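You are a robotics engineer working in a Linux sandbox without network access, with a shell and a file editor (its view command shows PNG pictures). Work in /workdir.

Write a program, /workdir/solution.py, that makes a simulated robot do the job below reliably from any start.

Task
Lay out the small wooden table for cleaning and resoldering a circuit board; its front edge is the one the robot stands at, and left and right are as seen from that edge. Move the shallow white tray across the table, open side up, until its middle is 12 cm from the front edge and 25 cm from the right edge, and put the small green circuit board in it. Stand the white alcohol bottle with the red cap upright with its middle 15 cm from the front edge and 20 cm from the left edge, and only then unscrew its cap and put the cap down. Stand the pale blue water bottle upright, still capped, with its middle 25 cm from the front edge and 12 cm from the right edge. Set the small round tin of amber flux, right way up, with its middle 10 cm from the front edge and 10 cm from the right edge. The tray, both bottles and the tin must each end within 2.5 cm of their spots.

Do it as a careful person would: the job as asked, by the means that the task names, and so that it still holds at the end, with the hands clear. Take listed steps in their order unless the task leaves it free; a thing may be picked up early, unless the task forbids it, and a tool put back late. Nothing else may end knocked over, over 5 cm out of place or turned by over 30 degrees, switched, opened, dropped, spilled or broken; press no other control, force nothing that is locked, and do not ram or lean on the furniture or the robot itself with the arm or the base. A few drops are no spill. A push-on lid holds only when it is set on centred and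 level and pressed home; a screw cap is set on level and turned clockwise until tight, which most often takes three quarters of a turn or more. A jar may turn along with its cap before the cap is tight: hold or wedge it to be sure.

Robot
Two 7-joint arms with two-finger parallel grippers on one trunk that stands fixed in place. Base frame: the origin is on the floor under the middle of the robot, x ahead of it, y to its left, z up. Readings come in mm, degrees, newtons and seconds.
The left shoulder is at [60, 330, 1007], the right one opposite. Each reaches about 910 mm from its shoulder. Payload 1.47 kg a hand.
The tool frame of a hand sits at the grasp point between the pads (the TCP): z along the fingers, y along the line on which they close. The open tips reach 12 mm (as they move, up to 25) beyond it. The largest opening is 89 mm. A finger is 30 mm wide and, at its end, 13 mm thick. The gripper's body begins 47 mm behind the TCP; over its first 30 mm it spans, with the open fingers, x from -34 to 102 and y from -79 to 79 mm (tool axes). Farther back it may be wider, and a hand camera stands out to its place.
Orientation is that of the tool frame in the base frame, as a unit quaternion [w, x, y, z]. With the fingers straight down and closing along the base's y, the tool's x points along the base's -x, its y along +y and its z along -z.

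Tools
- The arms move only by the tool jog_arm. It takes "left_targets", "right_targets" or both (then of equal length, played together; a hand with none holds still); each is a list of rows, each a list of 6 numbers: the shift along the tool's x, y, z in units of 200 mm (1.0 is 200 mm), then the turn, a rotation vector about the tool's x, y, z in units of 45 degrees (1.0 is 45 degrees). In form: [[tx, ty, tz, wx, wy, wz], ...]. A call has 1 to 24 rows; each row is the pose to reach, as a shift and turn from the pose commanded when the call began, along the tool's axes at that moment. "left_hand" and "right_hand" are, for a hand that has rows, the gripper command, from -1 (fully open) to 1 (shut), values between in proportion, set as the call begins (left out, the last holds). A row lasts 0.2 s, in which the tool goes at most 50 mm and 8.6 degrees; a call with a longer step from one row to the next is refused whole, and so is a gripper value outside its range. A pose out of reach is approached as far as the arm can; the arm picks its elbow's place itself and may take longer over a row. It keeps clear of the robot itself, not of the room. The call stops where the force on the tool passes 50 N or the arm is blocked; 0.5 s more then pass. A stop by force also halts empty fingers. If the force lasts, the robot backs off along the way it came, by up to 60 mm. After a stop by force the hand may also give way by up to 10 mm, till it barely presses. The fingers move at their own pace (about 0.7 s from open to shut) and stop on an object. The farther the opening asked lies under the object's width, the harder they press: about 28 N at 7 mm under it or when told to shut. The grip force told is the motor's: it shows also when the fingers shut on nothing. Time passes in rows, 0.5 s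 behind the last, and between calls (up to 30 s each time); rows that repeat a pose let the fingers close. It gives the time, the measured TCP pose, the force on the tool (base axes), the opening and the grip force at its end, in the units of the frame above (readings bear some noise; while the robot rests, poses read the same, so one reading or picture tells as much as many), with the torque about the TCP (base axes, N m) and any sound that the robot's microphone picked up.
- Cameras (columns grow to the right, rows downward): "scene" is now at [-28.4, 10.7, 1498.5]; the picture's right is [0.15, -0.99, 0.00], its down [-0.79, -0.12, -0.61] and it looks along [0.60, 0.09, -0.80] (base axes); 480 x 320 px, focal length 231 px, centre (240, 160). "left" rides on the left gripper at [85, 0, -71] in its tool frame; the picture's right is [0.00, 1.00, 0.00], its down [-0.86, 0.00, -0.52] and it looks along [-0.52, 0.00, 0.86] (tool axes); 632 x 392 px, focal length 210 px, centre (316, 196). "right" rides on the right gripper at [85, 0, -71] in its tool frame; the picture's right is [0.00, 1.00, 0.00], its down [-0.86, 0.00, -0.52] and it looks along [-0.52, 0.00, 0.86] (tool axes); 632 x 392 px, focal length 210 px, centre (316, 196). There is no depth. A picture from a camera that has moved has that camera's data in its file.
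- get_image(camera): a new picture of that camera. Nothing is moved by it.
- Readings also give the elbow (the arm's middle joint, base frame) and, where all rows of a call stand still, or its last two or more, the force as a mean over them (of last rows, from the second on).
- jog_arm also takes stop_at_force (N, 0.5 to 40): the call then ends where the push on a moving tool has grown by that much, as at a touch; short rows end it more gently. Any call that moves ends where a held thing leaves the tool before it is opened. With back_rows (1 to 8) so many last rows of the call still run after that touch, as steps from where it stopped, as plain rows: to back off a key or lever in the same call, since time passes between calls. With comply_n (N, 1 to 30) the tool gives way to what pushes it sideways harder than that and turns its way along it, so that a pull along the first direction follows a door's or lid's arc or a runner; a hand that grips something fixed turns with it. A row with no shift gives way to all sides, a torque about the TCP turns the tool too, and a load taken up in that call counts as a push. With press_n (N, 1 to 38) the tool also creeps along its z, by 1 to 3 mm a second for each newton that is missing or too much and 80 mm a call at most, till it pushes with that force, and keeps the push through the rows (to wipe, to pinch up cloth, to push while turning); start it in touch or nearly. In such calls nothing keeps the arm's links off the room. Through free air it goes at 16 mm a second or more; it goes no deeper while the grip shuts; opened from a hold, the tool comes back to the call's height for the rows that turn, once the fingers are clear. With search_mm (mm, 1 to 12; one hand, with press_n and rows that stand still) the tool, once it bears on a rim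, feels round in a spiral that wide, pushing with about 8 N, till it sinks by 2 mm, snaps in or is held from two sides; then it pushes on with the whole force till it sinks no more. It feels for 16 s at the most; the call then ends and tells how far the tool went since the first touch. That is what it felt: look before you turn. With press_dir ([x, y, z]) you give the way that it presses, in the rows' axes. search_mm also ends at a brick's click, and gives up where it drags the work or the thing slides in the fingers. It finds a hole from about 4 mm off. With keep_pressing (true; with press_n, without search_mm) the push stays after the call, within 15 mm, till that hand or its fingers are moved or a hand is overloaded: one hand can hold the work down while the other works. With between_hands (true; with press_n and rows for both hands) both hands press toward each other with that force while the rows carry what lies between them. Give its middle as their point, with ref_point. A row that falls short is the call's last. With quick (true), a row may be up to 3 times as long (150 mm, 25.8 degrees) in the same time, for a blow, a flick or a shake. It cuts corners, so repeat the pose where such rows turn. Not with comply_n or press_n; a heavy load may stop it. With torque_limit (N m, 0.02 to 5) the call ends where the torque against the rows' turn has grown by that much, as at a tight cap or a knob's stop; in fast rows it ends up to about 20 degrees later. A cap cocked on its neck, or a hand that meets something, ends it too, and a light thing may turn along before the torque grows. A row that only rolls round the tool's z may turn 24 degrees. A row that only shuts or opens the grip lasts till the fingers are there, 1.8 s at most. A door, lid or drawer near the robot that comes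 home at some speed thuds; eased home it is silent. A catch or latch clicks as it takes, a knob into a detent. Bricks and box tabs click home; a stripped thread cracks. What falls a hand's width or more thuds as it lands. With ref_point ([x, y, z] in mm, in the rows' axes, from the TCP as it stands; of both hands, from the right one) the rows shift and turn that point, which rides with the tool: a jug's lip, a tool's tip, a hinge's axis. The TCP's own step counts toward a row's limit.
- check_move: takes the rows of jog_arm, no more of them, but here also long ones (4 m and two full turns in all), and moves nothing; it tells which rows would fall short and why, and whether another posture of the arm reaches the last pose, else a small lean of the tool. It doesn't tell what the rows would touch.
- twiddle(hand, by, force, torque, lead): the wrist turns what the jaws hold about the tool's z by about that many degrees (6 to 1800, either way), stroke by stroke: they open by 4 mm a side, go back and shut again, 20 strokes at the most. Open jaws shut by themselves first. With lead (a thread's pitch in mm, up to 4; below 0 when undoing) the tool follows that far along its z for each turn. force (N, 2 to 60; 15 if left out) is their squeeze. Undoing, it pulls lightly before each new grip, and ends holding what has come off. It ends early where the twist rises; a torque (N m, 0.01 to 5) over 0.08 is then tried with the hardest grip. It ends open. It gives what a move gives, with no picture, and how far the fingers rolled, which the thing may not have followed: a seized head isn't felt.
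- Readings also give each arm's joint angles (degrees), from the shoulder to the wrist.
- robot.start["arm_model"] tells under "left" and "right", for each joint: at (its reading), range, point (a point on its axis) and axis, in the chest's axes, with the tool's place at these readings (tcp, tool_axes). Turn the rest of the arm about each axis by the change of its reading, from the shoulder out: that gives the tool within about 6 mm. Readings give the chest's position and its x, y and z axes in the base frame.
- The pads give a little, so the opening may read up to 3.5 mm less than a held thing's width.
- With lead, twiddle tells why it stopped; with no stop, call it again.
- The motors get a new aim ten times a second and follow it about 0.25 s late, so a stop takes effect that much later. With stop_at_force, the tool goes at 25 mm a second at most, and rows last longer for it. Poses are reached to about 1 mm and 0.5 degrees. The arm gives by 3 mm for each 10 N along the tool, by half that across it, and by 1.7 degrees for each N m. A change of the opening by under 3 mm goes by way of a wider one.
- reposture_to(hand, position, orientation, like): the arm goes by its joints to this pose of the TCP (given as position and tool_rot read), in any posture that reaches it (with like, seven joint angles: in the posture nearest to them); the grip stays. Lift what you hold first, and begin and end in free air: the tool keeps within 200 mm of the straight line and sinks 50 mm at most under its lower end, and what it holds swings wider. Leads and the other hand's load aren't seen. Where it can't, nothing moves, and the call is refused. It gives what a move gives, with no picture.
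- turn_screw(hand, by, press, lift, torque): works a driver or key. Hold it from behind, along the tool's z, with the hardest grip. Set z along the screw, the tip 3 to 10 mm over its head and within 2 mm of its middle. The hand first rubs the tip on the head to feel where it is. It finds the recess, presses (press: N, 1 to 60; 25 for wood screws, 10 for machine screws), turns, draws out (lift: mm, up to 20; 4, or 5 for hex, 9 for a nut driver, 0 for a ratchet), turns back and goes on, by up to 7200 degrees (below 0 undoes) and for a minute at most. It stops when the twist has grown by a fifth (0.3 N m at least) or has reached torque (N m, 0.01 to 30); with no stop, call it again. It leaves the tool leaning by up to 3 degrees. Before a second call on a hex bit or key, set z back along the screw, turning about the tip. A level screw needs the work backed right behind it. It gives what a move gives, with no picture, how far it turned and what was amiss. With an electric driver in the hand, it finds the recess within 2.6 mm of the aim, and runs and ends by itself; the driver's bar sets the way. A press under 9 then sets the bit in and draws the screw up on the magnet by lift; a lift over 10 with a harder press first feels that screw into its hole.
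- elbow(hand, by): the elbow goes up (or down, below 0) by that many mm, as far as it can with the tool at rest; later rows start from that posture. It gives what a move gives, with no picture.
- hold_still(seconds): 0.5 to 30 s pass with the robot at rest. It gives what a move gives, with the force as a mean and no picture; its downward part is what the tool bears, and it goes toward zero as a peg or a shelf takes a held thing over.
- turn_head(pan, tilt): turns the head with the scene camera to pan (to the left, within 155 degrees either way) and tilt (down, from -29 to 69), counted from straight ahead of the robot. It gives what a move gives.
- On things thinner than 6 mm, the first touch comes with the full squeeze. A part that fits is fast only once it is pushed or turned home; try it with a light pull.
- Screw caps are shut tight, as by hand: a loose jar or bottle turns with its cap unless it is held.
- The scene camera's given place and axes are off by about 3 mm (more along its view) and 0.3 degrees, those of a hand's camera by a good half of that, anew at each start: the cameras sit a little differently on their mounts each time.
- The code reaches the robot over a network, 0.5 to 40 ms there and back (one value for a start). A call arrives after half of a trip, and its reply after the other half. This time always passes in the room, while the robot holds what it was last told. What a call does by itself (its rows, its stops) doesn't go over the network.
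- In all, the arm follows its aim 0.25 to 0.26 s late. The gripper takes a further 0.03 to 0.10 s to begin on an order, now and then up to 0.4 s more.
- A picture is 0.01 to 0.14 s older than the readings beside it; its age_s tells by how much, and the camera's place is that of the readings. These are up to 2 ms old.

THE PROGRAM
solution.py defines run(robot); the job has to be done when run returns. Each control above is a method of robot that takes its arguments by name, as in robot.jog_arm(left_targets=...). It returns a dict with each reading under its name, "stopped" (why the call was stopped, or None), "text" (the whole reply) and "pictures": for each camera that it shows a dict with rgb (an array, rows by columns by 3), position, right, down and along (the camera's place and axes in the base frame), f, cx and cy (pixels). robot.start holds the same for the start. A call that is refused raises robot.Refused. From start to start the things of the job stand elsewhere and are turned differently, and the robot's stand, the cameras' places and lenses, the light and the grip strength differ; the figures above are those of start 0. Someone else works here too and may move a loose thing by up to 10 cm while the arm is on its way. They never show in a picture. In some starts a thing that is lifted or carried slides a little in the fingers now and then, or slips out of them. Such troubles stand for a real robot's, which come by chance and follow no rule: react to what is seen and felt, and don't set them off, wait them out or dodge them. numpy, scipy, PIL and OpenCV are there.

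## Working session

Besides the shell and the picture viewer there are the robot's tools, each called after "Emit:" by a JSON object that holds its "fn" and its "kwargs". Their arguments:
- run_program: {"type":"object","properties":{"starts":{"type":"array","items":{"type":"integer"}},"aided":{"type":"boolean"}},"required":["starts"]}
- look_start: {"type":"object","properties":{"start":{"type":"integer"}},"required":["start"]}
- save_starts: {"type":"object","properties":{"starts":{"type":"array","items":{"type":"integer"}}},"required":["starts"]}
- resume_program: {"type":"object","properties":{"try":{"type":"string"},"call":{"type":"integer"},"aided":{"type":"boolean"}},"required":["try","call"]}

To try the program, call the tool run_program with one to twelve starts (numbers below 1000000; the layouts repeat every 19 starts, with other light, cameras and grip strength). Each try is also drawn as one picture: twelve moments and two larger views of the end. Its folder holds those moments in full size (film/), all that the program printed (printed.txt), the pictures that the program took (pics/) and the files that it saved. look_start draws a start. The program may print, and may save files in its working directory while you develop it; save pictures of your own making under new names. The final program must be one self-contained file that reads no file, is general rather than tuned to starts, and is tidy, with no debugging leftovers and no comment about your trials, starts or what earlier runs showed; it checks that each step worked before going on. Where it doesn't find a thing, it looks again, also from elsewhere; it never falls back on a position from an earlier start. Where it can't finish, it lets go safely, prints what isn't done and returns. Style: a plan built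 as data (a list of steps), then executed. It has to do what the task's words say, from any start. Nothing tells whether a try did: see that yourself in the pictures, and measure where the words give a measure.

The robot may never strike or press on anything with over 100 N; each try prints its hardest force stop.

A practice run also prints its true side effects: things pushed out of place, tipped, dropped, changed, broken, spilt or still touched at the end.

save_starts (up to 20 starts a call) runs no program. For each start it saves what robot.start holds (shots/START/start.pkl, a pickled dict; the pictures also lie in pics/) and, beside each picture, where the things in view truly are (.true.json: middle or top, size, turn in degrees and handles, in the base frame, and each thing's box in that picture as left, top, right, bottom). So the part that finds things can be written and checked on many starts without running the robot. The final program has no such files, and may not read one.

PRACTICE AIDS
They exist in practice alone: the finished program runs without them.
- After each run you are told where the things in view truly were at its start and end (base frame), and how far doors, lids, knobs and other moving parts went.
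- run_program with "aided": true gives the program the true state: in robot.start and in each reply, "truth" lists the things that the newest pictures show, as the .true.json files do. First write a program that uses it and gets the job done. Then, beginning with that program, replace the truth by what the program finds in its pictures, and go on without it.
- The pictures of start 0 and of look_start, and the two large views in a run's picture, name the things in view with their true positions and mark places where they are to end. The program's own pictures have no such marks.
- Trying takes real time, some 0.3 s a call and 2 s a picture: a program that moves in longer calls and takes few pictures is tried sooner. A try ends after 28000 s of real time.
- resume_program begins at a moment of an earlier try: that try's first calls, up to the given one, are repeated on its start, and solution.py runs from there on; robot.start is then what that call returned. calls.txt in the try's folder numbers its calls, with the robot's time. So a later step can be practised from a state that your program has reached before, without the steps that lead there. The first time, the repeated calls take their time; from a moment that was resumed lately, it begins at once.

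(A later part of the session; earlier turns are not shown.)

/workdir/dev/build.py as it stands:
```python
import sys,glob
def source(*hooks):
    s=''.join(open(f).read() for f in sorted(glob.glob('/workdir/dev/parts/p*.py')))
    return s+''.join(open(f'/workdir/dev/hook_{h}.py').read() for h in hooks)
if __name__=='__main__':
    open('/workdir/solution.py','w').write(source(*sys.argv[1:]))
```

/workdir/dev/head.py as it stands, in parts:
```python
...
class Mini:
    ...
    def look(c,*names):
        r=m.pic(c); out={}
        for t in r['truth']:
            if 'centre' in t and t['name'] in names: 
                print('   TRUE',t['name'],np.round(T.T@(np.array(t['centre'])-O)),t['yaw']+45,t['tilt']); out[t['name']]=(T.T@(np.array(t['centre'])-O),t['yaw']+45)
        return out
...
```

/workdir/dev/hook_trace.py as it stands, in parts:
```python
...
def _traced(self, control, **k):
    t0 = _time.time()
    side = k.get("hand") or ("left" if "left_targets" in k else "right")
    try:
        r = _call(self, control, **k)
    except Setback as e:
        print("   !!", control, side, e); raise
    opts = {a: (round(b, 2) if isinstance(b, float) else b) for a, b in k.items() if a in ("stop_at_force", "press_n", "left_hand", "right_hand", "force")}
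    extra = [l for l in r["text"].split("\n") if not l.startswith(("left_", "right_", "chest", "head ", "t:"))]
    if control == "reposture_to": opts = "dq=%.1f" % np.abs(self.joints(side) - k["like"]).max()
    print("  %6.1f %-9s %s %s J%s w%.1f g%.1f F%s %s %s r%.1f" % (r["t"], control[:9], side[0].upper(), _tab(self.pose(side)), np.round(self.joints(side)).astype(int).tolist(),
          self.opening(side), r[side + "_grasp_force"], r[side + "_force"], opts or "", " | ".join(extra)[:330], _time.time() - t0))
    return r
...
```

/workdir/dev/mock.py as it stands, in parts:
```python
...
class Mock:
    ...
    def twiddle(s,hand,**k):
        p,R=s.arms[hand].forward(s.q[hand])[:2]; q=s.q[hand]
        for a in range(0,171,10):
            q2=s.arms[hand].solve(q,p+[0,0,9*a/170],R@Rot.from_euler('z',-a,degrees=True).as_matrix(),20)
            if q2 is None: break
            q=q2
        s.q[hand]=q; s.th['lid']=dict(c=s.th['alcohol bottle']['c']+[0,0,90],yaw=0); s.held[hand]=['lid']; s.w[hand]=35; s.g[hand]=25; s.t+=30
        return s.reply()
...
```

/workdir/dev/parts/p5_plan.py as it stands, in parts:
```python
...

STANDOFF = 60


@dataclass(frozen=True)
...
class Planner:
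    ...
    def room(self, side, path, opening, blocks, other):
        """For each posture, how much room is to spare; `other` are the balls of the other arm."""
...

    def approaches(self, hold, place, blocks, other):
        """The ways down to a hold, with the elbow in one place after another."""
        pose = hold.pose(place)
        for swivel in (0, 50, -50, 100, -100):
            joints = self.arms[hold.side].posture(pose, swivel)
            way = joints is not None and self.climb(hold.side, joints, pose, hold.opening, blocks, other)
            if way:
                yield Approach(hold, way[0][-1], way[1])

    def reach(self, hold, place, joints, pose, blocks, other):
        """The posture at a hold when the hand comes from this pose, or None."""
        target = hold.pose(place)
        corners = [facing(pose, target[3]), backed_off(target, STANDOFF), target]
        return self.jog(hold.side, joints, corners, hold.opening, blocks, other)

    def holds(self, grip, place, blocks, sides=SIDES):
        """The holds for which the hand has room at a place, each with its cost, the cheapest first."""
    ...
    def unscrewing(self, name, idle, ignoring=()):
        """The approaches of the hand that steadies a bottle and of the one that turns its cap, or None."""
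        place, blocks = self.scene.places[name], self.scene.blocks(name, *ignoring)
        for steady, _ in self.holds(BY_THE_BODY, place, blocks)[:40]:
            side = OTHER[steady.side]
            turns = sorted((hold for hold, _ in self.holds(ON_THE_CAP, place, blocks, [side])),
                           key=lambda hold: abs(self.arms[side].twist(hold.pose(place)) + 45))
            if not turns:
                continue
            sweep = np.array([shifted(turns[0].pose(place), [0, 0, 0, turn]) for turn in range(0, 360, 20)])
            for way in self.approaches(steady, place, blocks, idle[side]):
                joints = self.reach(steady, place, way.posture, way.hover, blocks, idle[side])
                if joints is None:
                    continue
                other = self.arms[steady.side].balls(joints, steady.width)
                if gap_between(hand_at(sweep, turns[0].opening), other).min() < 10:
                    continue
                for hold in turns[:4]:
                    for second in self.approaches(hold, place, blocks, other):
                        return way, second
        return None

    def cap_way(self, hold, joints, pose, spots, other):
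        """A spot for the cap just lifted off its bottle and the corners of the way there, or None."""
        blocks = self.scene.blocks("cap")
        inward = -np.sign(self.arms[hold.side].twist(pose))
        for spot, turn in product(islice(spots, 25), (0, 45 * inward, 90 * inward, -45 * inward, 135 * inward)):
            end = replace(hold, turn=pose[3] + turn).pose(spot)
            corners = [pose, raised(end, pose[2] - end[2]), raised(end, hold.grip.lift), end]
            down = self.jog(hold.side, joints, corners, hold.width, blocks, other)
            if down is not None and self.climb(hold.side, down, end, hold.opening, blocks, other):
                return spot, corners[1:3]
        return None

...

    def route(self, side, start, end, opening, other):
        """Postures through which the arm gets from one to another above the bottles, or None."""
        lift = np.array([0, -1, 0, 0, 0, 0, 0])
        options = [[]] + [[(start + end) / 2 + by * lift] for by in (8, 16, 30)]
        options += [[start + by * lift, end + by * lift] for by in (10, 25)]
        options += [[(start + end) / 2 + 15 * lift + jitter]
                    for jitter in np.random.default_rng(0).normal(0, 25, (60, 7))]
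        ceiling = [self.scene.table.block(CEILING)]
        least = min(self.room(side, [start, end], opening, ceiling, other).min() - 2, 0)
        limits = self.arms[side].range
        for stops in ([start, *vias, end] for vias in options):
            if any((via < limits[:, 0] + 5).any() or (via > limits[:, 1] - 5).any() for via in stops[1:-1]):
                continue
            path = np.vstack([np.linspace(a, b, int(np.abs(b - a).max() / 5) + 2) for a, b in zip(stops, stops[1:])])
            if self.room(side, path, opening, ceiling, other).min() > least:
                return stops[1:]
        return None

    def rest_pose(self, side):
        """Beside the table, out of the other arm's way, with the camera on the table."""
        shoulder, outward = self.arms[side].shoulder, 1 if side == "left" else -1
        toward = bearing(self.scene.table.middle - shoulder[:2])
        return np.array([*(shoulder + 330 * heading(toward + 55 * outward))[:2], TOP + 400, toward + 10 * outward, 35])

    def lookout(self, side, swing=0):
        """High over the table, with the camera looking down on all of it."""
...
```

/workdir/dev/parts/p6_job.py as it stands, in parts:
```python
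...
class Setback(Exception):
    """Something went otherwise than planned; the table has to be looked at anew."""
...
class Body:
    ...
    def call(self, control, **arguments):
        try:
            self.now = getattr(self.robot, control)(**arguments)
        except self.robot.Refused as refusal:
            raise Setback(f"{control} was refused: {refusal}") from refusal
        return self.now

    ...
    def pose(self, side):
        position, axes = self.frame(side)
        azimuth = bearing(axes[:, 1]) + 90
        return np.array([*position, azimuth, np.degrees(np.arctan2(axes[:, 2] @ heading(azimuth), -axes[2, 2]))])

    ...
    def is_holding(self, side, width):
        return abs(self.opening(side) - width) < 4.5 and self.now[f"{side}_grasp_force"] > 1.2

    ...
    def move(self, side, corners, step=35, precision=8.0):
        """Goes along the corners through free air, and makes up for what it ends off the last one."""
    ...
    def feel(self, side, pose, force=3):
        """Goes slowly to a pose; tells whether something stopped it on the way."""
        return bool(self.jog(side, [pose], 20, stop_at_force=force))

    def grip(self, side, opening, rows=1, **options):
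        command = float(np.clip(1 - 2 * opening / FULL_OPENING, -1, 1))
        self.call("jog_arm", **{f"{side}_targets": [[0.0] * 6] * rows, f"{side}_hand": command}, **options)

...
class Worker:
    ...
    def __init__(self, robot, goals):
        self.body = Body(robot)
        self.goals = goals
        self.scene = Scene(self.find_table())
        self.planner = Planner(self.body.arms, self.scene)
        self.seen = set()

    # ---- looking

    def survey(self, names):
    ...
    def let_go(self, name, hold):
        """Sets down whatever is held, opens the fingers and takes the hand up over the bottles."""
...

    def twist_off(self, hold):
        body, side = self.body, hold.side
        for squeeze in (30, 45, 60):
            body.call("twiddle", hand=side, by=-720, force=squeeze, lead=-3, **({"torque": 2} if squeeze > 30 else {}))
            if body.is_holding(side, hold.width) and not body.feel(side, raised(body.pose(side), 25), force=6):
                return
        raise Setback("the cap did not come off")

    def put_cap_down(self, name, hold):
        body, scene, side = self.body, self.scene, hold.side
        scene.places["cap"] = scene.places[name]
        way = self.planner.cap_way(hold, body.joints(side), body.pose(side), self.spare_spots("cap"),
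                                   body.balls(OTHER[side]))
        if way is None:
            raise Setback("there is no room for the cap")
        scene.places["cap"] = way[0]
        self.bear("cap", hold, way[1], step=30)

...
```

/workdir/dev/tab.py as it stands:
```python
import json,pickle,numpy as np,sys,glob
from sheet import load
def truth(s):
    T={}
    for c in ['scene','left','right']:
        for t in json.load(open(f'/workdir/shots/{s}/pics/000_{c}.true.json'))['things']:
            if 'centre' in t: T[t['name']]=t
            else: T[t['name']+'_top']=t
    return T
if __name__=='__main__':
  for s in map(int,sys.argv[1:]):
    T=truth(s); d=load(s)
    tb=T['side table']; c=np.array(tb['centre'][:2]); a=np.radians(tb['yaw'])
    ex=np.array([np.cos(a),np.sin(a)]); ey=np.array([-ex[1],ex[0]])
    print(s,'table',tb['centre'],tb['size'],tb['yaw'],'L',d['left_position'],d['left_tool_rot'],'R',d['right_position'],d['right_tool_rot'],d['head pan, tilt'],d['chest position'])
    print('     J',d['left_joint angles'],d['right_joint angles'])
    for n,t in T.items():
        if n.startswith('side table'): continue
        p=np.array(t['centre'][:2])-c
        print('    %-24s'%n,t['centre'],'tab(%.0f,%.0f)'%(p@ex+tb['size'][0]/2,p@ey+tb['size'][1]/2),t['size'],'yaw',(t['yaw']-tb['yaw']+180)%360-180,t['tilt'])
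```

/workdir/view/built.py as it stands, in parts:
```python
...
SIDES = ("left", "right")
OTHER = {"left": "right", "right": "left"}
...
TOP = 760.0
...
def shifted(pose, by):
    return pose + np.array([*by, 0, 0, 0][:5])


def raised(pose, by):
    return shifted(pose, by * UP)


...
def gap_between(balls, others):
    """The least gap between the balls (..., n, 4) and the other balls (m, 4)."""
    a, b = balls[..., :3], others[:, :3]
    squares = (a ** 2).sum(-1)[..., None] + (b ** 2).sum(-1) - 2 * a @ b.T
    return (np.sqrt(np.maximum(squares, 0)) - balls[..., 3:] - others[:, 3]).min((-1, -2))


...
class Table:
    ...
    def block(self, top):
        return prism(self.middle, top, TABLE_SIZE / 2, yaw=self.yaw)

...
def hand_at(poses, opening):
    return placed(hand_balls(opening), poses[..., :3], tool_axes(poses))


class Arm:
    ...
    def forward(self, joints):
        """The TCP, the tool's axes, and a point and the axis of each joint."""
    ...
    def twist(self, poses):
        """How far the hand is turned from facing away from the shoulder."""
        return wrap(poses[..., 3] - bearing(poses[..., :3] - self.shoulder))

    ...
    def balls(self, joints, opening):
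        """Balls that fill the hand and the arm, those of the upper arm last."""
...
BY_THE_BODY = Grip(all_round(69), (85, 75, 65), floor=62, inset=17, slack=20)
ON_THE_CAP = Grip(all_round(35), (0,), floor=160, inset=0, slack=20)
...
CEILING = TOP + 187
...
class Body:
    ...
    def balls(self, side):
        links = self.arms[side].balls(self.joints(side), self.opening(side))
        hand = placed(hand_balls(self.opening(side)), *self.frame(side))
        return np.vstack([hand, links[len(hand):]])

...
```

Emit:
{"fn": "resume_program", "kwargs": {"try": "012_start15", "call": 100, "aided": true}}

```text
start 15: the program ran to its end; ended at 157 s after 14 calls; force stops 0; side effects: alcohol bottle is still touched; alcohol bottle/cap is still touched; picture: runs/013_start15/film.png
truly, at the start (base frame, mm): parts tray middle [623.0, -385.0, 768.0], turned -90.0 degrees; side table top [320.0, -570.0, 760.0], turned -90.0 degrees; bare logic board middle [306.0, -394.0, 761.0], turned 12.0 degrees; alcohol bottle middle [529.0, -258.0, 846.0], turned -167.0 degrees; side table middle [500.0, -430.0, 380.0], turned -90.0 degrees; distilled water bottle middle [593.0, -708.0, 846.0], turned 22.0 degrees; flux tin middle [517.0, -176.0, 767.0], turned -100.0 degrees; lid middle [529.0, -258.0, 927.0], turned -167.0 degrees; lid middle [593.0, -708.0, 927.0], turned 22.0 degrees
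truly, at the end (base frame, mm): parts tray middle [339.0, -499.0, 768.0], turned -90.0 degrees; side table top [320.0, -570.0, 760.0], turned -90.0 degrees; bare logic board middle [340.0, -498.0, 765.0], turned 90.0 degrees; alcohol bottle middle [373.0, -313.0, 851.0], turned -178.0 degrees; side table middle [500.0, -430.0, 380.0], turned -90.0 degrees; distilled water bottle middle [593.0, -708.0, 846.0], turned 22.0 degrees; flux tin middle [517.0, -176.0, 767.0], turned -100.0 degrees; lid middle [372.0, -313.0, 941.0], turned -147.0 degrees; glue tube middle [736.0, -450.0, 770.0], turned -10.0 degrees
128.6 [374.1, -315.8, 946.5] [27.5, -32.3, -22.4, 147.7, -13.3, 63.1, -69.8] 51.6 0.1 [0.1, 0.5, -0.5] [0.0, -0.01, -0.02] ['fingers rolled: -130.0', 'strokes: 3']
[([374.0, -311.0, 846.0], -178.0), ([374.0, -311.0, 928.0], -47.0)]
grip right 20 34.5 28.0 [0.0, 0.6, 0.4] None
move right [ 374. -316.  966.] err [ -0.4   0.3 -17.5] 0.0 J [27.5, -32.4, -22.2, 147.4, -13.2, 63.7, -69.8] F [-0.3, -0.5, -1.9] w 34.5 stopped in row 1 (right hand): the force on the tool changed
130.6 [373.7, -315.5, 949.0] [27.5, -32.4, -22.2, 147.4, -13.2, 63.7, -69.8] 34.5 27.9 [-0.3, -0.5, -1.9] [-0.03, 0.02, 0.02] ["stopped in row 1 (right hand): the force on the tool changed by as much as was asked; the commanded pose now lies on the row's line, as far along as the tool got"]
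grip right 50 49.8 0.1 [0.0, -0.4, -0.3] None
133.3 [373.8, -315.5, 949.3] [0.2, -30.2, 2.2, 147.9, 1.2, 62.1, 47.5] 49.8 0.1 [0.9, -0.1, -0.8] [0.02, 0.02, -0.01] []
143.9 [374.7, -308.8, 951.6] [25.6, -31.9, -19.6, 147.1, -11.1, 63.6, -70.4] 51.6 0.0 [0.7, -0.7, -0.4] [-0.04, 0.01, 0.02] ['fingers rolled: -130.0', 'strokes: 2']
[([374.0, -312.0, 849.0], -178.0), ([374.0, -312.0, 932.0], 83.0)]
grip right 20 34.7 28.0 [-0.3, -0.5, -0.1] None
move right [ 375. -309.  972.] err [ -0.3  -0.3 -17.1] 0.0 J [25.5, -32.0, -19.5, 146.8, -11.1, 64.1, -70.5] F [-1.0, 0.0, -1.2] w 34.7 stopped in row 1 (right hand): the force on the tool changed
146.0 [374.4, -309.1, 954.5] [25.5, -32.0, -19.5, 146.8, -11.1, 64.1, -70.5] 34.7 27.9 [-1.0, 0.0, -1.2] [-0.02, -0.03, 0.01] ["stopped in row 1 (right hand): the force on the tool changed by as much as was asked; the commanded pose now lies on the row's line, as far along as the tool got"]
grip right 50 49.4 0.1 [0.1, 0.2, -0.2] None
148.6 [374.4, -308.0, 954.3] [-1.7, -30.3, 4.9, 147.0, 3.1, 63.1, 47.4] 49.4 0.1 [0.7, 0.2, 0.2] [0.02, 0.04, -0.01] []
156.6 [372.1, -315.8, 961.6] [23.7, -33.2, -18.7, 146.5, -10.8, 65.4, -71.4] 34.7 27.9 [-0.2, -0.2, -0.2] [0.02, -0.02, -0.01] ['fingers rolled: -130.0', 'strokes: 2', 'stopped: it has come off its thread and is still held']
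[([373.0, -313.0, 851.0], -178.0), ([372.0, -313.0, 941.0], -147.0)]
```

```bash
cd /workdir && python3 - <<'EOF'
import re
p='dev/parts/p6_job.py'; s=open(p).read()
old=s[s.index("    def twist_off(self, hold):"):s.index("    def put_cap_down")]
new='''    def twist_off(self, hold):
        """Turns the cap by as much as the wrist can at ease, again and again, until it lifts off."""
        body, side = self.body, hold.side
        start = body.pose(side)
        for squeeze in (30, 30, 30, 40, 50, 60, 60, 60, 60):
            firmly = {"torque": 2} if squeeze > 40 else {}
            body.call("twiddle", hand=side, by=-STROKE, force=squeeze, lead=-3, **firmly)
            if body.is_holding(side, hold.width):
                if not body.feel(side, raised(body.pose(side), 25), force=6):
                    return
                body.grip(side, hold.opening)
            body.move(side, [raised(start, body.pose(side)[2] - start[2])])
        raise Setback("the cap did not come off")

'''
s=s.replace(old,new)
s=s.replace('''            self.seen = set()
            self.let_go(name, steadying.hold)
''','''            self.seen = set()
            self.let_go(name, steadying.hold)
        self.look(steadying.hold.side, "scene")
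''')
open(p,'w').write(s)
p='dev/parts/p5_plan.py'; s=open(p).read()
s=s.replace("STANDOFF = 60\n","STANDOFF = 60\nSTROKE = 130\n")
s=s.replace("hold.pose(place)) + 45))","hold.pose(place)) + STROKE / 2))")
s=s.replace('''        options += [[(start + end) / 2 + 15 * lift + jitter]
                    for jitter in np.random.default_rng(0).normal(0, 25, (60, 7))]
''','''        detours = np.random.default_rng(0).normal(0, 1, (120, 7)) * np.linspace(6, 30, 120)[:, None]
        options += [[(start + end) / 2 + 10 * lift + detour] for detour in detours]
''')
open(p,'w').write(s)
p='dev/mock.py'; s=open(p).read()
s=s.replace("for a in range(0,171,10):","for a in range(0,131,10):").replace("9*a/170","9*a/130")
open(p,'w').write(s)
p='dev/hook_trace.py'; s=open(p).read()
s=s.replace('if not l.startswith(("left_", "right_", "chest", "head ", "t:"))]','if not l.startswith(("left_", "right_", "chest", "head ", "t:", "left joints", "right joints"))]').replace('" | ".join(extra)[:330]','" | ".join(extra)[:110]')
open(p,'w').write(s)
EOF
export OMP_NUM_THREADS=1 OPENBLAS_NUM_THREADS=1; timeout 200 python3 dev/mock.py 0 15 -v | grep -A40 UNSCREW | grep -v jog_arm | cut -c1-150 | grep -B30 "TRANSFER water"; python3 dev/build.py oracle trace
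```

```text
UNSCREW alcohol bottle right turn75 w69 lean85 shift0 left turn255 w35 lean0 shift0 cpu 5.8
    57.9 reposture L [-215.   373.6  400.    29.9   35. ] J[-51, -43, -1, 131, 32, 78, -69] w67.0 g0.0 F0 dq=0.0  r0.0
unscrew the cap of the alcohol bottle and put it down: there is no free way for the right arm
SURVEY {'alcohol bottle'} cpu 7.4
    60.8 reposture R [296.4 174.1 379.6  77.4  35. ] J[32, -1, 0, 105, 0, 42, 0] w88.9 g0.0 F0 dq=0.0  r0.0
UNSCREW alcohol bottle right turn75 w69 lean85 shift0 left turn255 w35 lean0 shift0 cpu 7.5
    63.2 reposture R [-10.5 161.  258.5 144.3  42.8] J[-24, 18, 84, 127, -28, 8, -29] w88.9 g0.0 F0 dq=0.0  r0.0
    65.3 reposture R [231.   96.2 268.7 120.   85. ] J[-66, 79, 94, 151, -6, -11, -75] w88.9 g0.0 F0 dq=0.0  r0.0
    73.8 reposture L [199.4 149.8 244.7 -60.    0. ] J[34, 6, 0, 103, 0, 71, -71] w67.0 g0.0 F0 dq=0.0  r0.0
   107.5 twiddle   L [199.9 149.9 193.7  70.   -0. ] J[42, 8, -8, 109, 1, 63, 58] w35.0 g25.0 F0 {'force': 30}  r0.0
   119.2 reposture L [-215.   373.6  400.    29.9   35. ] J[-51, -43, -1, 131, 32, 78, -69] w55.0 g0.0 F0 dq=0.0  r0.0
TRANSFER water bottle right turn15 w35 lean45 shift0 [520. 250.   0.  45.] cpu 8.4
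set the water bottle on its spot: there is no free way for the right arm
SURVEY {'water bottle'} cpu 9.5
   124.3 reposture R [-10.7 160.8 258.3 144.3  42.8] J[-24, 18, 84, 127, -28, 8, -29] w88.9 g0.0 F0 dq=0.0  r0.0
   126.7 reposture R [296.4 174.1 379.6  77.4  35. ] J[32, -1, 0, 105, 0, 42, 0] w88.9 g0.0 F0 dq=0.0  r0.0
TRANSFER water bottle right turn15 w35 lean45 shift0 [520. 250.   0.  45.] cpu 10.2
   128.2 reposture R [466.1 293.3 231.1  60.   45. ] J[28, 34, -7, 87, -9, 15, 16] w88.9 g0.0 F0 dq=0.0  r0.0
TRANSFER tin right turn0 w50 lean45 shift0 [540. 100.   0.  45.] cpu 12.7
   141.5 reposture R [145.5  30.6 230.1  45.   45. ] J[72, -18, -9, 142, -60, 50, 101] w67.0 g0.0 F0 dq=0.0  r0.0
--
UNSCREW alcohol bottle left turn270 w69 lean85 shift0 right turn300 w35 lean0 shift0 cpu 26.4
    55.3 reposture R [525.4 -35.8 400.   67.2  35. ] J[-89, -43, -1, 131, 32, 78, -69] w67.0 g0.0 F0 dq=0.0  r0.0
    57.2 reposture L [-43.4 307.4 476.2 -17.1  21.4] J[-16, -11, 53, 107, 7, 26, -77] w88.9 g0.0 F0 dq=0.0  r0.0
    59.6 reposture L [138.  150.  268.7   0.   85. ] J[-13, 73, 84, 125, -13, -22, -62] w88.9 g0.0 F0 dq=0.0  r0.0
    68.9 reposture R [200.  150.  244.6  30.    0. ] J[4, -33, 0, 141, 0, 72, 64] w67.0 g0.0 F0 dq=0.0  r0.0
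   102.6 twiddle   R [200.  149.9 193.5 160.   -0. ] J[30, -34, -24, 147, -14, 65, -54] w35.0 g25.0 F0 {'force': 30}  r0.0
   115.6 reposture R [525.4 -35.8 400.   67.2  35. ] J[-89, -43, -1, 131, 32, 78, -69] w55.0 g0.0 F0 dq=0.0  r0.0
TRANSFER water bottle right turn315 w35 lean30 shift0 [520. 250.   0.  90.] cpu 27.5
```

```bash
cd /workdir && python3 - <<'EOF'
p='dev/parts/p5_plan.py'; s=open(p).read()
old=s[s.index("    def route(self"):s.index("    def rest_pose")]
new='''    def route(self, side, start, end, opening, other):
        """Postures through which the arm gets from one to another above the bottles, or None."""
        ceiling, limits = [self.scene.table.block(CEILING)], self.arms[side].range
        least = min(self.room(side, [start, end], opening, ceiling, other).min() - 2, 0)

        def lack(vias):
            stops = [start, *vias, end]
            path = np.vstack([np.linspace(a, b, int(np.abs(b - a).max() / 5) + 2) for a, b in zip(stops, stops[1:])])
            return np.linalg.norm(np.clip(least - self.room(side, path, opening, ceiling, other), 0, None))

        chance = np.random.default_rng(0)
        for count, rounds in ((0, 0), (1, 150), (2, 250)):
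            vias = np.linspace(start, end, count + 2)[1:-1]
            lacking = lack(vias)
            for _ in range(rounds):
                if not lacking:
                    break
                others = np.clip(vias + chance.normal(0, 10, vias.shape), limits[:, 0] + 12, limits[:, 1] - 12)
                if (less := lack(others)) < lacking:
                    vias, lacking = others, less
            if not lacking:
                return [*vias, end]
        return None

'''
s=s.replace(old,new); open(p,'w').write(s)
EOF
export OMP_NUM_THREADS=1 OPENBLAS_NUM_THREADS=1; timeout 200 python3 dev/mock.py 0 15 3 -v | grep -v jog_arm | cut -c1-150 | awk '/UNSCREW/,/TRANSFER tin/'; python3 dev/build.py oracle trace
```

```text
UNSCREW alcohol bottle right turn75 w69 lean85 shift0 left turn255 w35 lean0 shift0 cpu 6.3
    57.9 reposture L [-215.   373.6  400.    29.9   35. ] J[-51, -43, -1, 131, 32, 78, -69] w67.0 g0.0 F0 dq=0.0  r0.0
    60.9 reposture R [ 525.9 -423.9   -6.   141.6  -17.4] J[-161, -13, 122, 154, -32, 18, -107] w71.0 g0.0 F0 dq=0.0  r0.0
    63.5 reposture R [231.   96.2 268.7 120.   85. ] J[-66, 79, 94, 151, -6, -11, -75] w71.0 g0.0 F0 dq=0.0  r0.0
    72.0 reposture L [199.4 149.8 244.7 -60.    0. ] J[34, 6, 0, 103, 0, 71, -71] w67.0 g0.0 F0 dq=0.0  r0.0
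   105.7 twiddle   L [199.9 149.9 193.7  70.   -0. ] J[42, 8, -8, 109, 1, 63, 58] w35.0 g25.0 F0 {'force': 30}  r0.0
   117.5 reposture L [-215.   373.6  400.    29.9   35. ] J[-51, -43, -1, 131, 32, 78, -69] w55.0 g0.0 F0 dq=0.0  r0.0
TRANSFER water bottle right turn15 w35 lean45 shift0 [520. 250.   0.  45.] cpu 7.4
   122.5 reposture R [387.2  12.2 402.2  62.3 105.5] J[-84, 22, 90, 154, -34, -71, -56] w88.9 g0.0 F0 dq=0.0  r0.0
   125.3 reposture R [466.1 293.3 231.1  60.   45. ] J[28, 34, -7, 87, -9, 15, 16] w88.9 g0.0 F0 dq=0.0  r0.0
TRANSFER tin right turn0 w50 lean45 shift0 [540. 100.   0.  45.] cpu 10.1
UNSCREW alcohol bottle left turn270 w69 lean85 shift0 right turn300 w35 lean0 shift0 cpu 26.1
    55.3 reposture R [525.4 -35.8 400.   67.2  35. ] J[-89, -43, -1, 131, 32, 78, -69] w67.0 g0.0 F0 dq=0.0  r0.0
    57.3 reposture L [-540.3  474.5  514.8   79.8   66.1] J[-57, -5, 47, 104, 32, 14, -62] w88.9 g0.0 F0 dq=0.0  r0.0
    59.6 reposture L [138.  150.  268.7   0.   85. ] J[-13, 73, 84, 125, -13, -22, -62] w88.9 g0.0 F0 dq=0.0  r0.0
    68.9 reposture R [200.  150.  244.6  30.    0. ] J[4, -33, 0, 141, 0, 72, 64] w67.0 g0.0 F0 dq=0.0  r0.0
   102.6 twiddle   R [200.  149.9 193.5 160.   -0. ] J[30, -34, -24, 147, -14, 65, -54] w35.0 g25.0 F0 {'force': 30}  r0.0
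   115.7 reposture R [525.4 -35.8 400.   67.2  35. ] J[-89, -43, -1, 131, 32, 78, -69] w55.0 g0.0 F0 dq=0.0  r0.0
TRANSFER water bottle right turn315 w35 lean30 shift0 [520. 250.   0.  90.] cpu 27.2
   121.2 reposture L [-540.3  474.5  514.7   79.9   66.1] J[-57, -5, 47, 104, 32, 14, -62] w88.9 g0.0 F0 dq=0.0  r0.0
   123.3 reposture L [-411.9  168.5  400.    40.1   35. ] J[-16, -43, -1, 131, 32, 78, -69] w88.9 g0.0 F0 dq=0.0  r0.0
   125.1 reposture R [473.1 202.8 311.1  70.2  22.5] J[-45, -25, 8, 132, 6, 50, -21] w55.0 g0.0 F0 dq=0.0  r0.0
   126.7 reposture R [573.9 348.7 236.   45.   30. ] J[-31, 10, -3, 112, -10, 29, 19] w55.0 g0.0 F0 dq=0.0  r0.0
TRANSFER tin right turn15 w50 lean0 shift0 [540. 100.   0.  90.] cpu 30.9
UNSCREW alcohol bottle right turn30 w69 lean85 shift0 left turn270 w35 lean0 shift0 cpu 36.1
    58.2 reposture L [-237.   329.5  400.    33.8   35. ] J[-55, -43, -1, 131, 32, 78, -69] w67.0 g0.0 F0 dq=0.0  r0.0
    61.5 reposture R [183.9  90.  268.7  75.   85. ] J[98, 21, -46, 147, 24, -63, 7] w71.0 g0.0 F0 dq=0.0  r0.0
    70.0 reposture L [199.4 149.8 244.7 -45.    0. ] J[29, 9, 0, 100, 0, 71, -61] w67.0 g0.0 F0 dq=0.0  r0.0
   103.7 twiddle   L [199.9 149.9 193.7  85.   -0. ] J[38, 11, -10, 106, 2, 63, 67] w35.0 g25.0 F0 {'force': 30}  r0.0
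   115.7 reposture L [-237.   329.5  400.    33.8   35. ] J[-55, -43, -1, 131, 32, 78, -69] w55.0 g0.0 F0 dq=0.0  r0.0
TRANSFER water bottle right turn15 w35 lean45 shift0 [520. 250.   0.  45.] cpu 37.5
   120.9 reposture R [444.2 204.9 231.1  60.   45. ] J[30, 25, -9, 101, -12, 10, 19] w88.9 g0.0 F0 dq=0.0  r0.0
TRANSFER tin right turn60 w50 lean15 shift0 [540. 100.   0.  45.] cpu 39.3
```

```bash
cd /workdir && python3 - <<'EOF'
p='dev/parts/p5_plan.py'; s=open(p).read()
s=s.replace('''    def approaches(self, hold, place, blocks, other):
        """The ways down to a hold, with the elbow in one place after another."""
        pose = hold.pose(place)
        for swivel in (0, 50, -50, 100, -100):''','''    def approaches(self, hold, place, blocks, other, swivels=SWIVELS):
        """The ways down to a hold, with the elbow in one place after another."""
        pose = hold.pose(place)
        for swivel in swivels:''')
s=s.replace("STROKE = 130\n","STROKE = 130\nSWIVELS = (0, 50, -50, 100, -100)\n")
old=s[s.index("        for steady, _ in self.holds(BY_THE_BODY"):s.index("    def cap_way")]
new='''        turns = {side: sorted((hold for hold, _ in self.holds(ON_THE_CAP, place, blocks, [side])),
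                              key=lambda hold: abs(self.arms[side].twist(hold.pose(place)) + STROKE / 2))
                 for side in SIDES}
        steadies = [hold for hold, _ in self.holds(BY_THE_BODY, place, blocks) if turns[OTHER[hold.side]]]
        for swivel, steady in product(SWIVELS, steadies[:40]):
            side = OTHER[steady.side]
            for way in self.approaches(steady, place, blocks, idle[side], [swivel]):
                joints = self.reach(steady, place, way.posture, way.hover, blocks, idle[side])
                if joints is None:
                    continue
                other = self.arms[steady.side].balls(joints, steady.width)
                for hold in turns[side][:4]:
                    sweep = np.array([shifted(hold.pose(place), [0, 0, 0, turn]) for turn in range(-20, STROKE + 30, 20)])
                    if gap_between(hand_at(sweep, hold.opening), other).min() > 10:
                        for second in self.approaches(hold, place, blocks, other):
                            return way, second
        return None

'''
s=s.replace(old,new)
old=s[s.index("    def route(self"):s.index("    def rest_pose")]
new='''    def route(self, side, start, end, opening, other):
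        """Postures through which the arm gets from one to another above the bottles, or None."""
        arm, ceiling = self.arms[side], [self.scene.table.block(CEILING)]
        least = min(self.room(side, [start, end], opening, ceiling, other).min() - 2, 0)

        def lack(vias):
            stops = [start, *vias, end]
            path = np.vstack([np.linspace(a, b, int(np.abs(b - a).max() / 5) + 2) for a, b in zip(stops, stops[1:])])
            sags = [TOP + 150 - arm.forward(joints)[0][2] for joints in path[::3]]
            return np.linalg.norm(np.clip([*(least - self.room(side, path, opening, ceiling, other)), *sags], 0, None))

        chance = np.random.default_rng(0)
        for count, rounds in ((0, 0), (1, 120), (2, 250)):
            straight = vias = np.linspace(start, end, count + 2)[1:-1]
            lacking = lack(vias)
            for _ in range(rounds if lacking else 0):
                others = vias + 0.15 * (straight - vias) + chance.normal(0, 7, vias.shape)
                others = np.clip(others, arm.range[:, 0] + 12, arm.range[:, 1] - 12)
                if (less := lack(others)) < lacking:
                    vias, lacking = others, less
                if not lacking:
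                    break
            if not lacking:
                return [*vias, end]
        return None

'''
s=s.replace(old,new); open(p,'w').write(s)
EOF
export OMP_NUM_THREADS=1 OPENBLAS_NUM_THREADS=1; timeout 300 python3 dev/mock.py 0 15 3 1 2 5 -v | grep -v jog_arm | cut -c1-150 | awk '/UNSCREW/,/TRANSFER tin/'; python3 dev/build.py oracle trace
```

```text
UNSCREW alcohol bottle right turn90 w69 lean85 shift0 left turn255 w35 lean0 shift0 cpu 5.7
    57.9 reposture L [-215.   373.6  400.    29.9   35. ] J[-51, -43, -1, 131, 32, 78, -69] w67.0 g0.0 F0 dq=0.0  r0.0
    60.0 reposture R [243.8 106.1 268.7 135.   85. ] J[-25, 7, 37, 130, 92, 75, -136] w71.0 g0.0 F0 dq=0.0  r0.0
    68.5 reposture L [199.4 149.8 244.7 -60.    0. ] J[34, 6, 0, 103, 0, 71, -71] w67.0 g0.0 F0 dq=0.0  r0.0
   102.2 twiddle   L [199.9 149.9 193.7  70.   -0. ] J[42, 8, -8, 109, 1, 63, 58] w35.0 g25.0 F0 {'force': 30}  r0.0
   114.0 reposture L [-215.   373.6  400.    29.9   35. ] J[-51, -43, -1, 131, 32, 78, -69] w55.0 g0.0 F0 dq=0.0  r0.0
TRANSFER water bottle right turn15 w35 lean45 shift0 [520. 250.   0.  45.] cpu 6.3
   119.3 reposture R [516.3 122.7 299.4  82.7  42.4] J[-2, 10, 7, 103, 42, 40, -55] w88.9 g0.0 F0 dq=0.0  r0.0
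   121.5 reposture R [466.1 293.3 231.1  60.   45. ] J[28, 34, -7, 87, -9, 15, 16] w88.9 g0.0 F0 dq=0.0  r0.0
TRANSFER tin right turn0 w50 lean45 shift0 [540. 100.   0.  45.] cpu 9.0
UNSCREW alcohol bottle left turn270 w69 lean85 shift0 right turn300 w35 lean0 shift0 cpu 25.1
    55.3 reposture R [525.4 -35.8 400.   67.2  35. ] J[-89, -43, -1, 131, 32, 78, -69] w67.0 g0.0 F0 dq=0.0  r0.0
    57.4 reposture L [-110.5  395.1  410.7   25.4   55.1] J[-28, -1, 59, 114, 16, 8, -66] w88.9 g0.0 F0 dq=0.0  r0.0
    59.7 reposture L [138.  150.  268.7   0.   85. ] J[-13, 73, 84, 125, -13, -22, -62] w88.9 g0.0 F0 dq=0.0  r0.0
    69.0 reposture R [200.  150.  244.6  30.    0. ] J[4, -33, 0, 141, 0, 72, 64] w67.0 g0.0 F0 dq=0.0  r0.0
   102.7 twiddle   R [200.  149.9 193.5 160.   -0. ] J[30, -34, -24, 147, -14, 65, -54] w35.0 g25.0 F0 {'force': 30}  r0.0
   115.7 reposture R [525.4 -35.8 400.   67.2  35. ] J[-89, -43, -1, 131, 32, 78, -69] w55.0 g0.0 F0 dq=0.0  r0.0
TRANSFER water bottle right turn315 w35 lean30 shift0 [520. 250.   0.  90.] cpu 26.6
   121.2 reposture L [-110.5  395.1  410.5   25.4   55.1] J[-28, -1, 59, 114, 16, 8, -66] w88.9 g0.0 F0 dq=0.0  r0.0
   123.3 reposture L [-411.9  168.5  400.    40.1   35. ] J[-16, -43, -1, 131, 32, 78, -69] w88.9 g0.0 F0 dq=0.0  r0.0
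   125.1 reposture R [526.9 175.9 319.5  64.2  23.5] J[-49, -22, 4, 129, 8, 51, -24] w55.0 g0.0 F0 dq=0.0  r0.0
   126.8 reposture R [573.9 348.7 236.   45.   30. ] J[-31, 10, -3, 112, -10, 29, 19] w55.0 g0.0 F0 dq=0.0  r0.0
TRANSFER tin right turn15 w50 lean0 shift0 [540. 100.   0.  90.] cpu 30.1
UNSCREW alcohol bottle right turn30 w69 lean85 shift0 left turn270 w35 lean0 shift0 cpu 33.9
    58.2 reposture L [-237.   329.5  400.    33.8   35. ] J[-55, -43, -1, 131, 32, 78, -69] w67.0 g0.0 F0 dq=0.0  r0.0
    61.5 reposture R [183.9  90.  268.7  75.   85. ] J[98, 21, -46, 147, 24, -63, 7] w71.0 g0.0 F0 dq=0.0  r0.0
    70.0 reposture L [199.4 149.8 244.7 -45.    0. ] J[29, 9, 0, 100, 0, 71, -61] w67.0 g0.0 F0 dq=0.0  r0.0
   103.7 twiddle   L [199.9 149.9 193.7  85.   -0. ] J[38, 11, -10, 106, 2, 63, 67] w35.0 g25.0 F0 {'force': 30}  r0.0
   115.7 reposture L [-237.   329.5  400.    33.8   35. ] J[-55, -43, -1, 131, 32, 78, -69] w55.0 g0.0 F0 dq=0.0  r0.0
TRANSFER water bottle right turn15 w35 lean45 shift0 [520. 250.   0.  45.] cpu 34.8
   120.9 reposture R [444.2 204.9 231.1  60.   45. ] J[30, 25, -9, 101, -12, 10, 19] w88.9 g0.0 F0 dq=0.0  r0.0
TRANSFER tin right turn60 w50 lean15 shift0 [540. 100.   0.  45.] cpu 36.2
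UNSCREW alcohol bottle right turn60 w69 lean85 shift0 left turn255 w35 lean0 shift0 cpu 41.8
    64.2 reposture L [-257.4  372.1  400.    28.5   35. ] J[-49, -43, -1, 131, 32, 78, -69] w67.0 g0.0 F0 dq=0.0  r0.0
    66.6 reposture R [388.  170.  405.5 122.   39.8] J[-70, -17, 86, 120, 3, -4, -66] w71.0 g0.0 F0 dq=0.0  r0.0
    69.1 reposture R [216.5  90.2 268.7 105.   85. ] J[-65, 73, 94, 156, -4, -31, -71] w71.0 g0.0 F0 dq=0.0  r0.0
    77.6 reposture L [199.9 150.  244.7 -60.    0. ] J[35, 16, 0, 90, 0, 74, -70] w67.0 g0.0 F0 dq=0.0  r0.0
   111.3 twiddle   L [200.4 150.1 193.7  70.    0. ] J[49, 18, -16, 96, 5, 66, 57] w35.0 g25.0 F0 {'force': 30}  r0.0
   123.1 reposture L [-257.4  372.1  400.    28.5   35. ] J[-49, -43, -1, 131, 32, 78, -69] w55.0 g0.0 F0 dq=0.0  r0.0
TRANSFER water bottle right turn15 w35 lean45 shift0 [520. 250.   0.  45.] cpu 42.7
   127.8 reposture R [406.6 234.1 391.   74.5  86.3] J[-34, 38, 70, 112, 7, -35, -45] w88.9 g0.0 F0 dq=0.0  r0.0
   129.9 reposture R [560.9 214.1 231.1  60.   45. ] J[5, 34, 5, 87, 7, 15, -13] w88.9 g0.0 F0 dq=0.0  r0.0
TRANSFER tin right turn60 w50 lean0 shift0 [540. 100.   0.  45.] cpu 44.1
UNSCREW alcohol bottle right turn90 w69 lean85 shift0 left turn255 w35 lean0 shift0 cpu 48.8
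    62.2 reposture L [-215.3  374.3  400.    29.8   35. ] J[-51, -43, -1, 131, 32, 78, -69] w67.0 g0.0 F0 dq=0.0  r0.0
    64.3 reposture R [243.8 106.1 268.7 135.   85. ] J[-25, 6, 37, 130, 92, 76, -136] w71.0 g0.0 F0 dq=0.0  r0.0
    72.8 reposture L [199.4 149.8 244.7 -60.   -0. ] J[34, 6, 0, 103, 0, 71, -71] w67.0 g0.0 F0 dq=0.0  r0.0
   106.5 twiddle   L [199.9 149.9 193.7  70.   -0. ] J[42, 8, -8, 109, 1, 63, 58] w35.0 g25.0 F0 {'force': 30}  r0.0
   118.3 reposture L [-215.3  374.3  400.    29.8   35. ] J[-51, -43, -1, 131, 32, 78, -69] w55.0 g0.0 F0 dq=0.0  r0.0
TRANSFER water bottle right turn45 w35 lean45 shift0 [520. 250.   0.  45.] cpu 50.6
   123.3 reposture R [361.  201.  255.6 102.8  45.3] J[12, 11, 12, 111, 49, 26, -74] w88.9 g0.0 F0 dq=0.0  r0.0
   125.4 reposture R [210.4 312.7 231.1  90.   45. ] J[37, 26, 5, 100, 6, 10, -9] w88.9 g0.0 F0 dq=0.0  r0.0
TRANSFER tin right turn30 w50 lean15 shift0 [540. 100.   0.  45.] cpu 52.3
UNSCREW alcohol bottle right turn90 w69 lean85 shift0 left turn255 w35 lean0 shift0 cpu 56.3
    59.5 reposture L [-214.9  373.7  400.    29.9   35. ] J[-51, -43, -1, 131, 32, 78, -69] w67.0 g0.0 F0 dq=0.0  r0.0
    61.6 reposture R [243.8 106.1 268.7 135.   85. ] J[-25, 6, 37, 130, 92, 75, -136] w71.0 g0.0 F0 dq=0.0  r0.0
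    70.1 reposture L [199.4 149.9 244.7 -60.   -0. ] J[34, 6, 0, 103, 0, 71, -71] w67.0 g0.0 F0 dq=0.0  r0.0
   103.8 twiddle   L [199.9 150.  193.7  70.   -0. ] J[42, 8, -8, 109, 1, 63, 58] w35.0 g25.0 F0 {'force': 30}  r0.0
   115.4 reposture L [-214.9  373.7  400.    29.9   35. ] J[-51, -43, -1, 131, 32, 78, -69] w55.0 g0.0 F0 dq=0.0  r0.0
TRANSFER water bottle right turn30 w35 lean45 shift0 [520. 250.   0.  45.] cpu 57.2
   120.5 reposture R [427.9 188.  257.8  95.5  44.6] J[9, 13, 10, 108, 46, 27, -69] w88.9 g0.0 F0 dq=0.0  r0.0
   122.7 reposture R [357.3 310.2 231.1  75.   45. ] J[30, 29, 0, 94, 0, 12, 0] w88.9 g0.0 F0 dq=0.0  r0.0
TRANSFER tin right turn60 w50 lean0 shift0 [540. 100.   0.  45.] cpu 59.2
```

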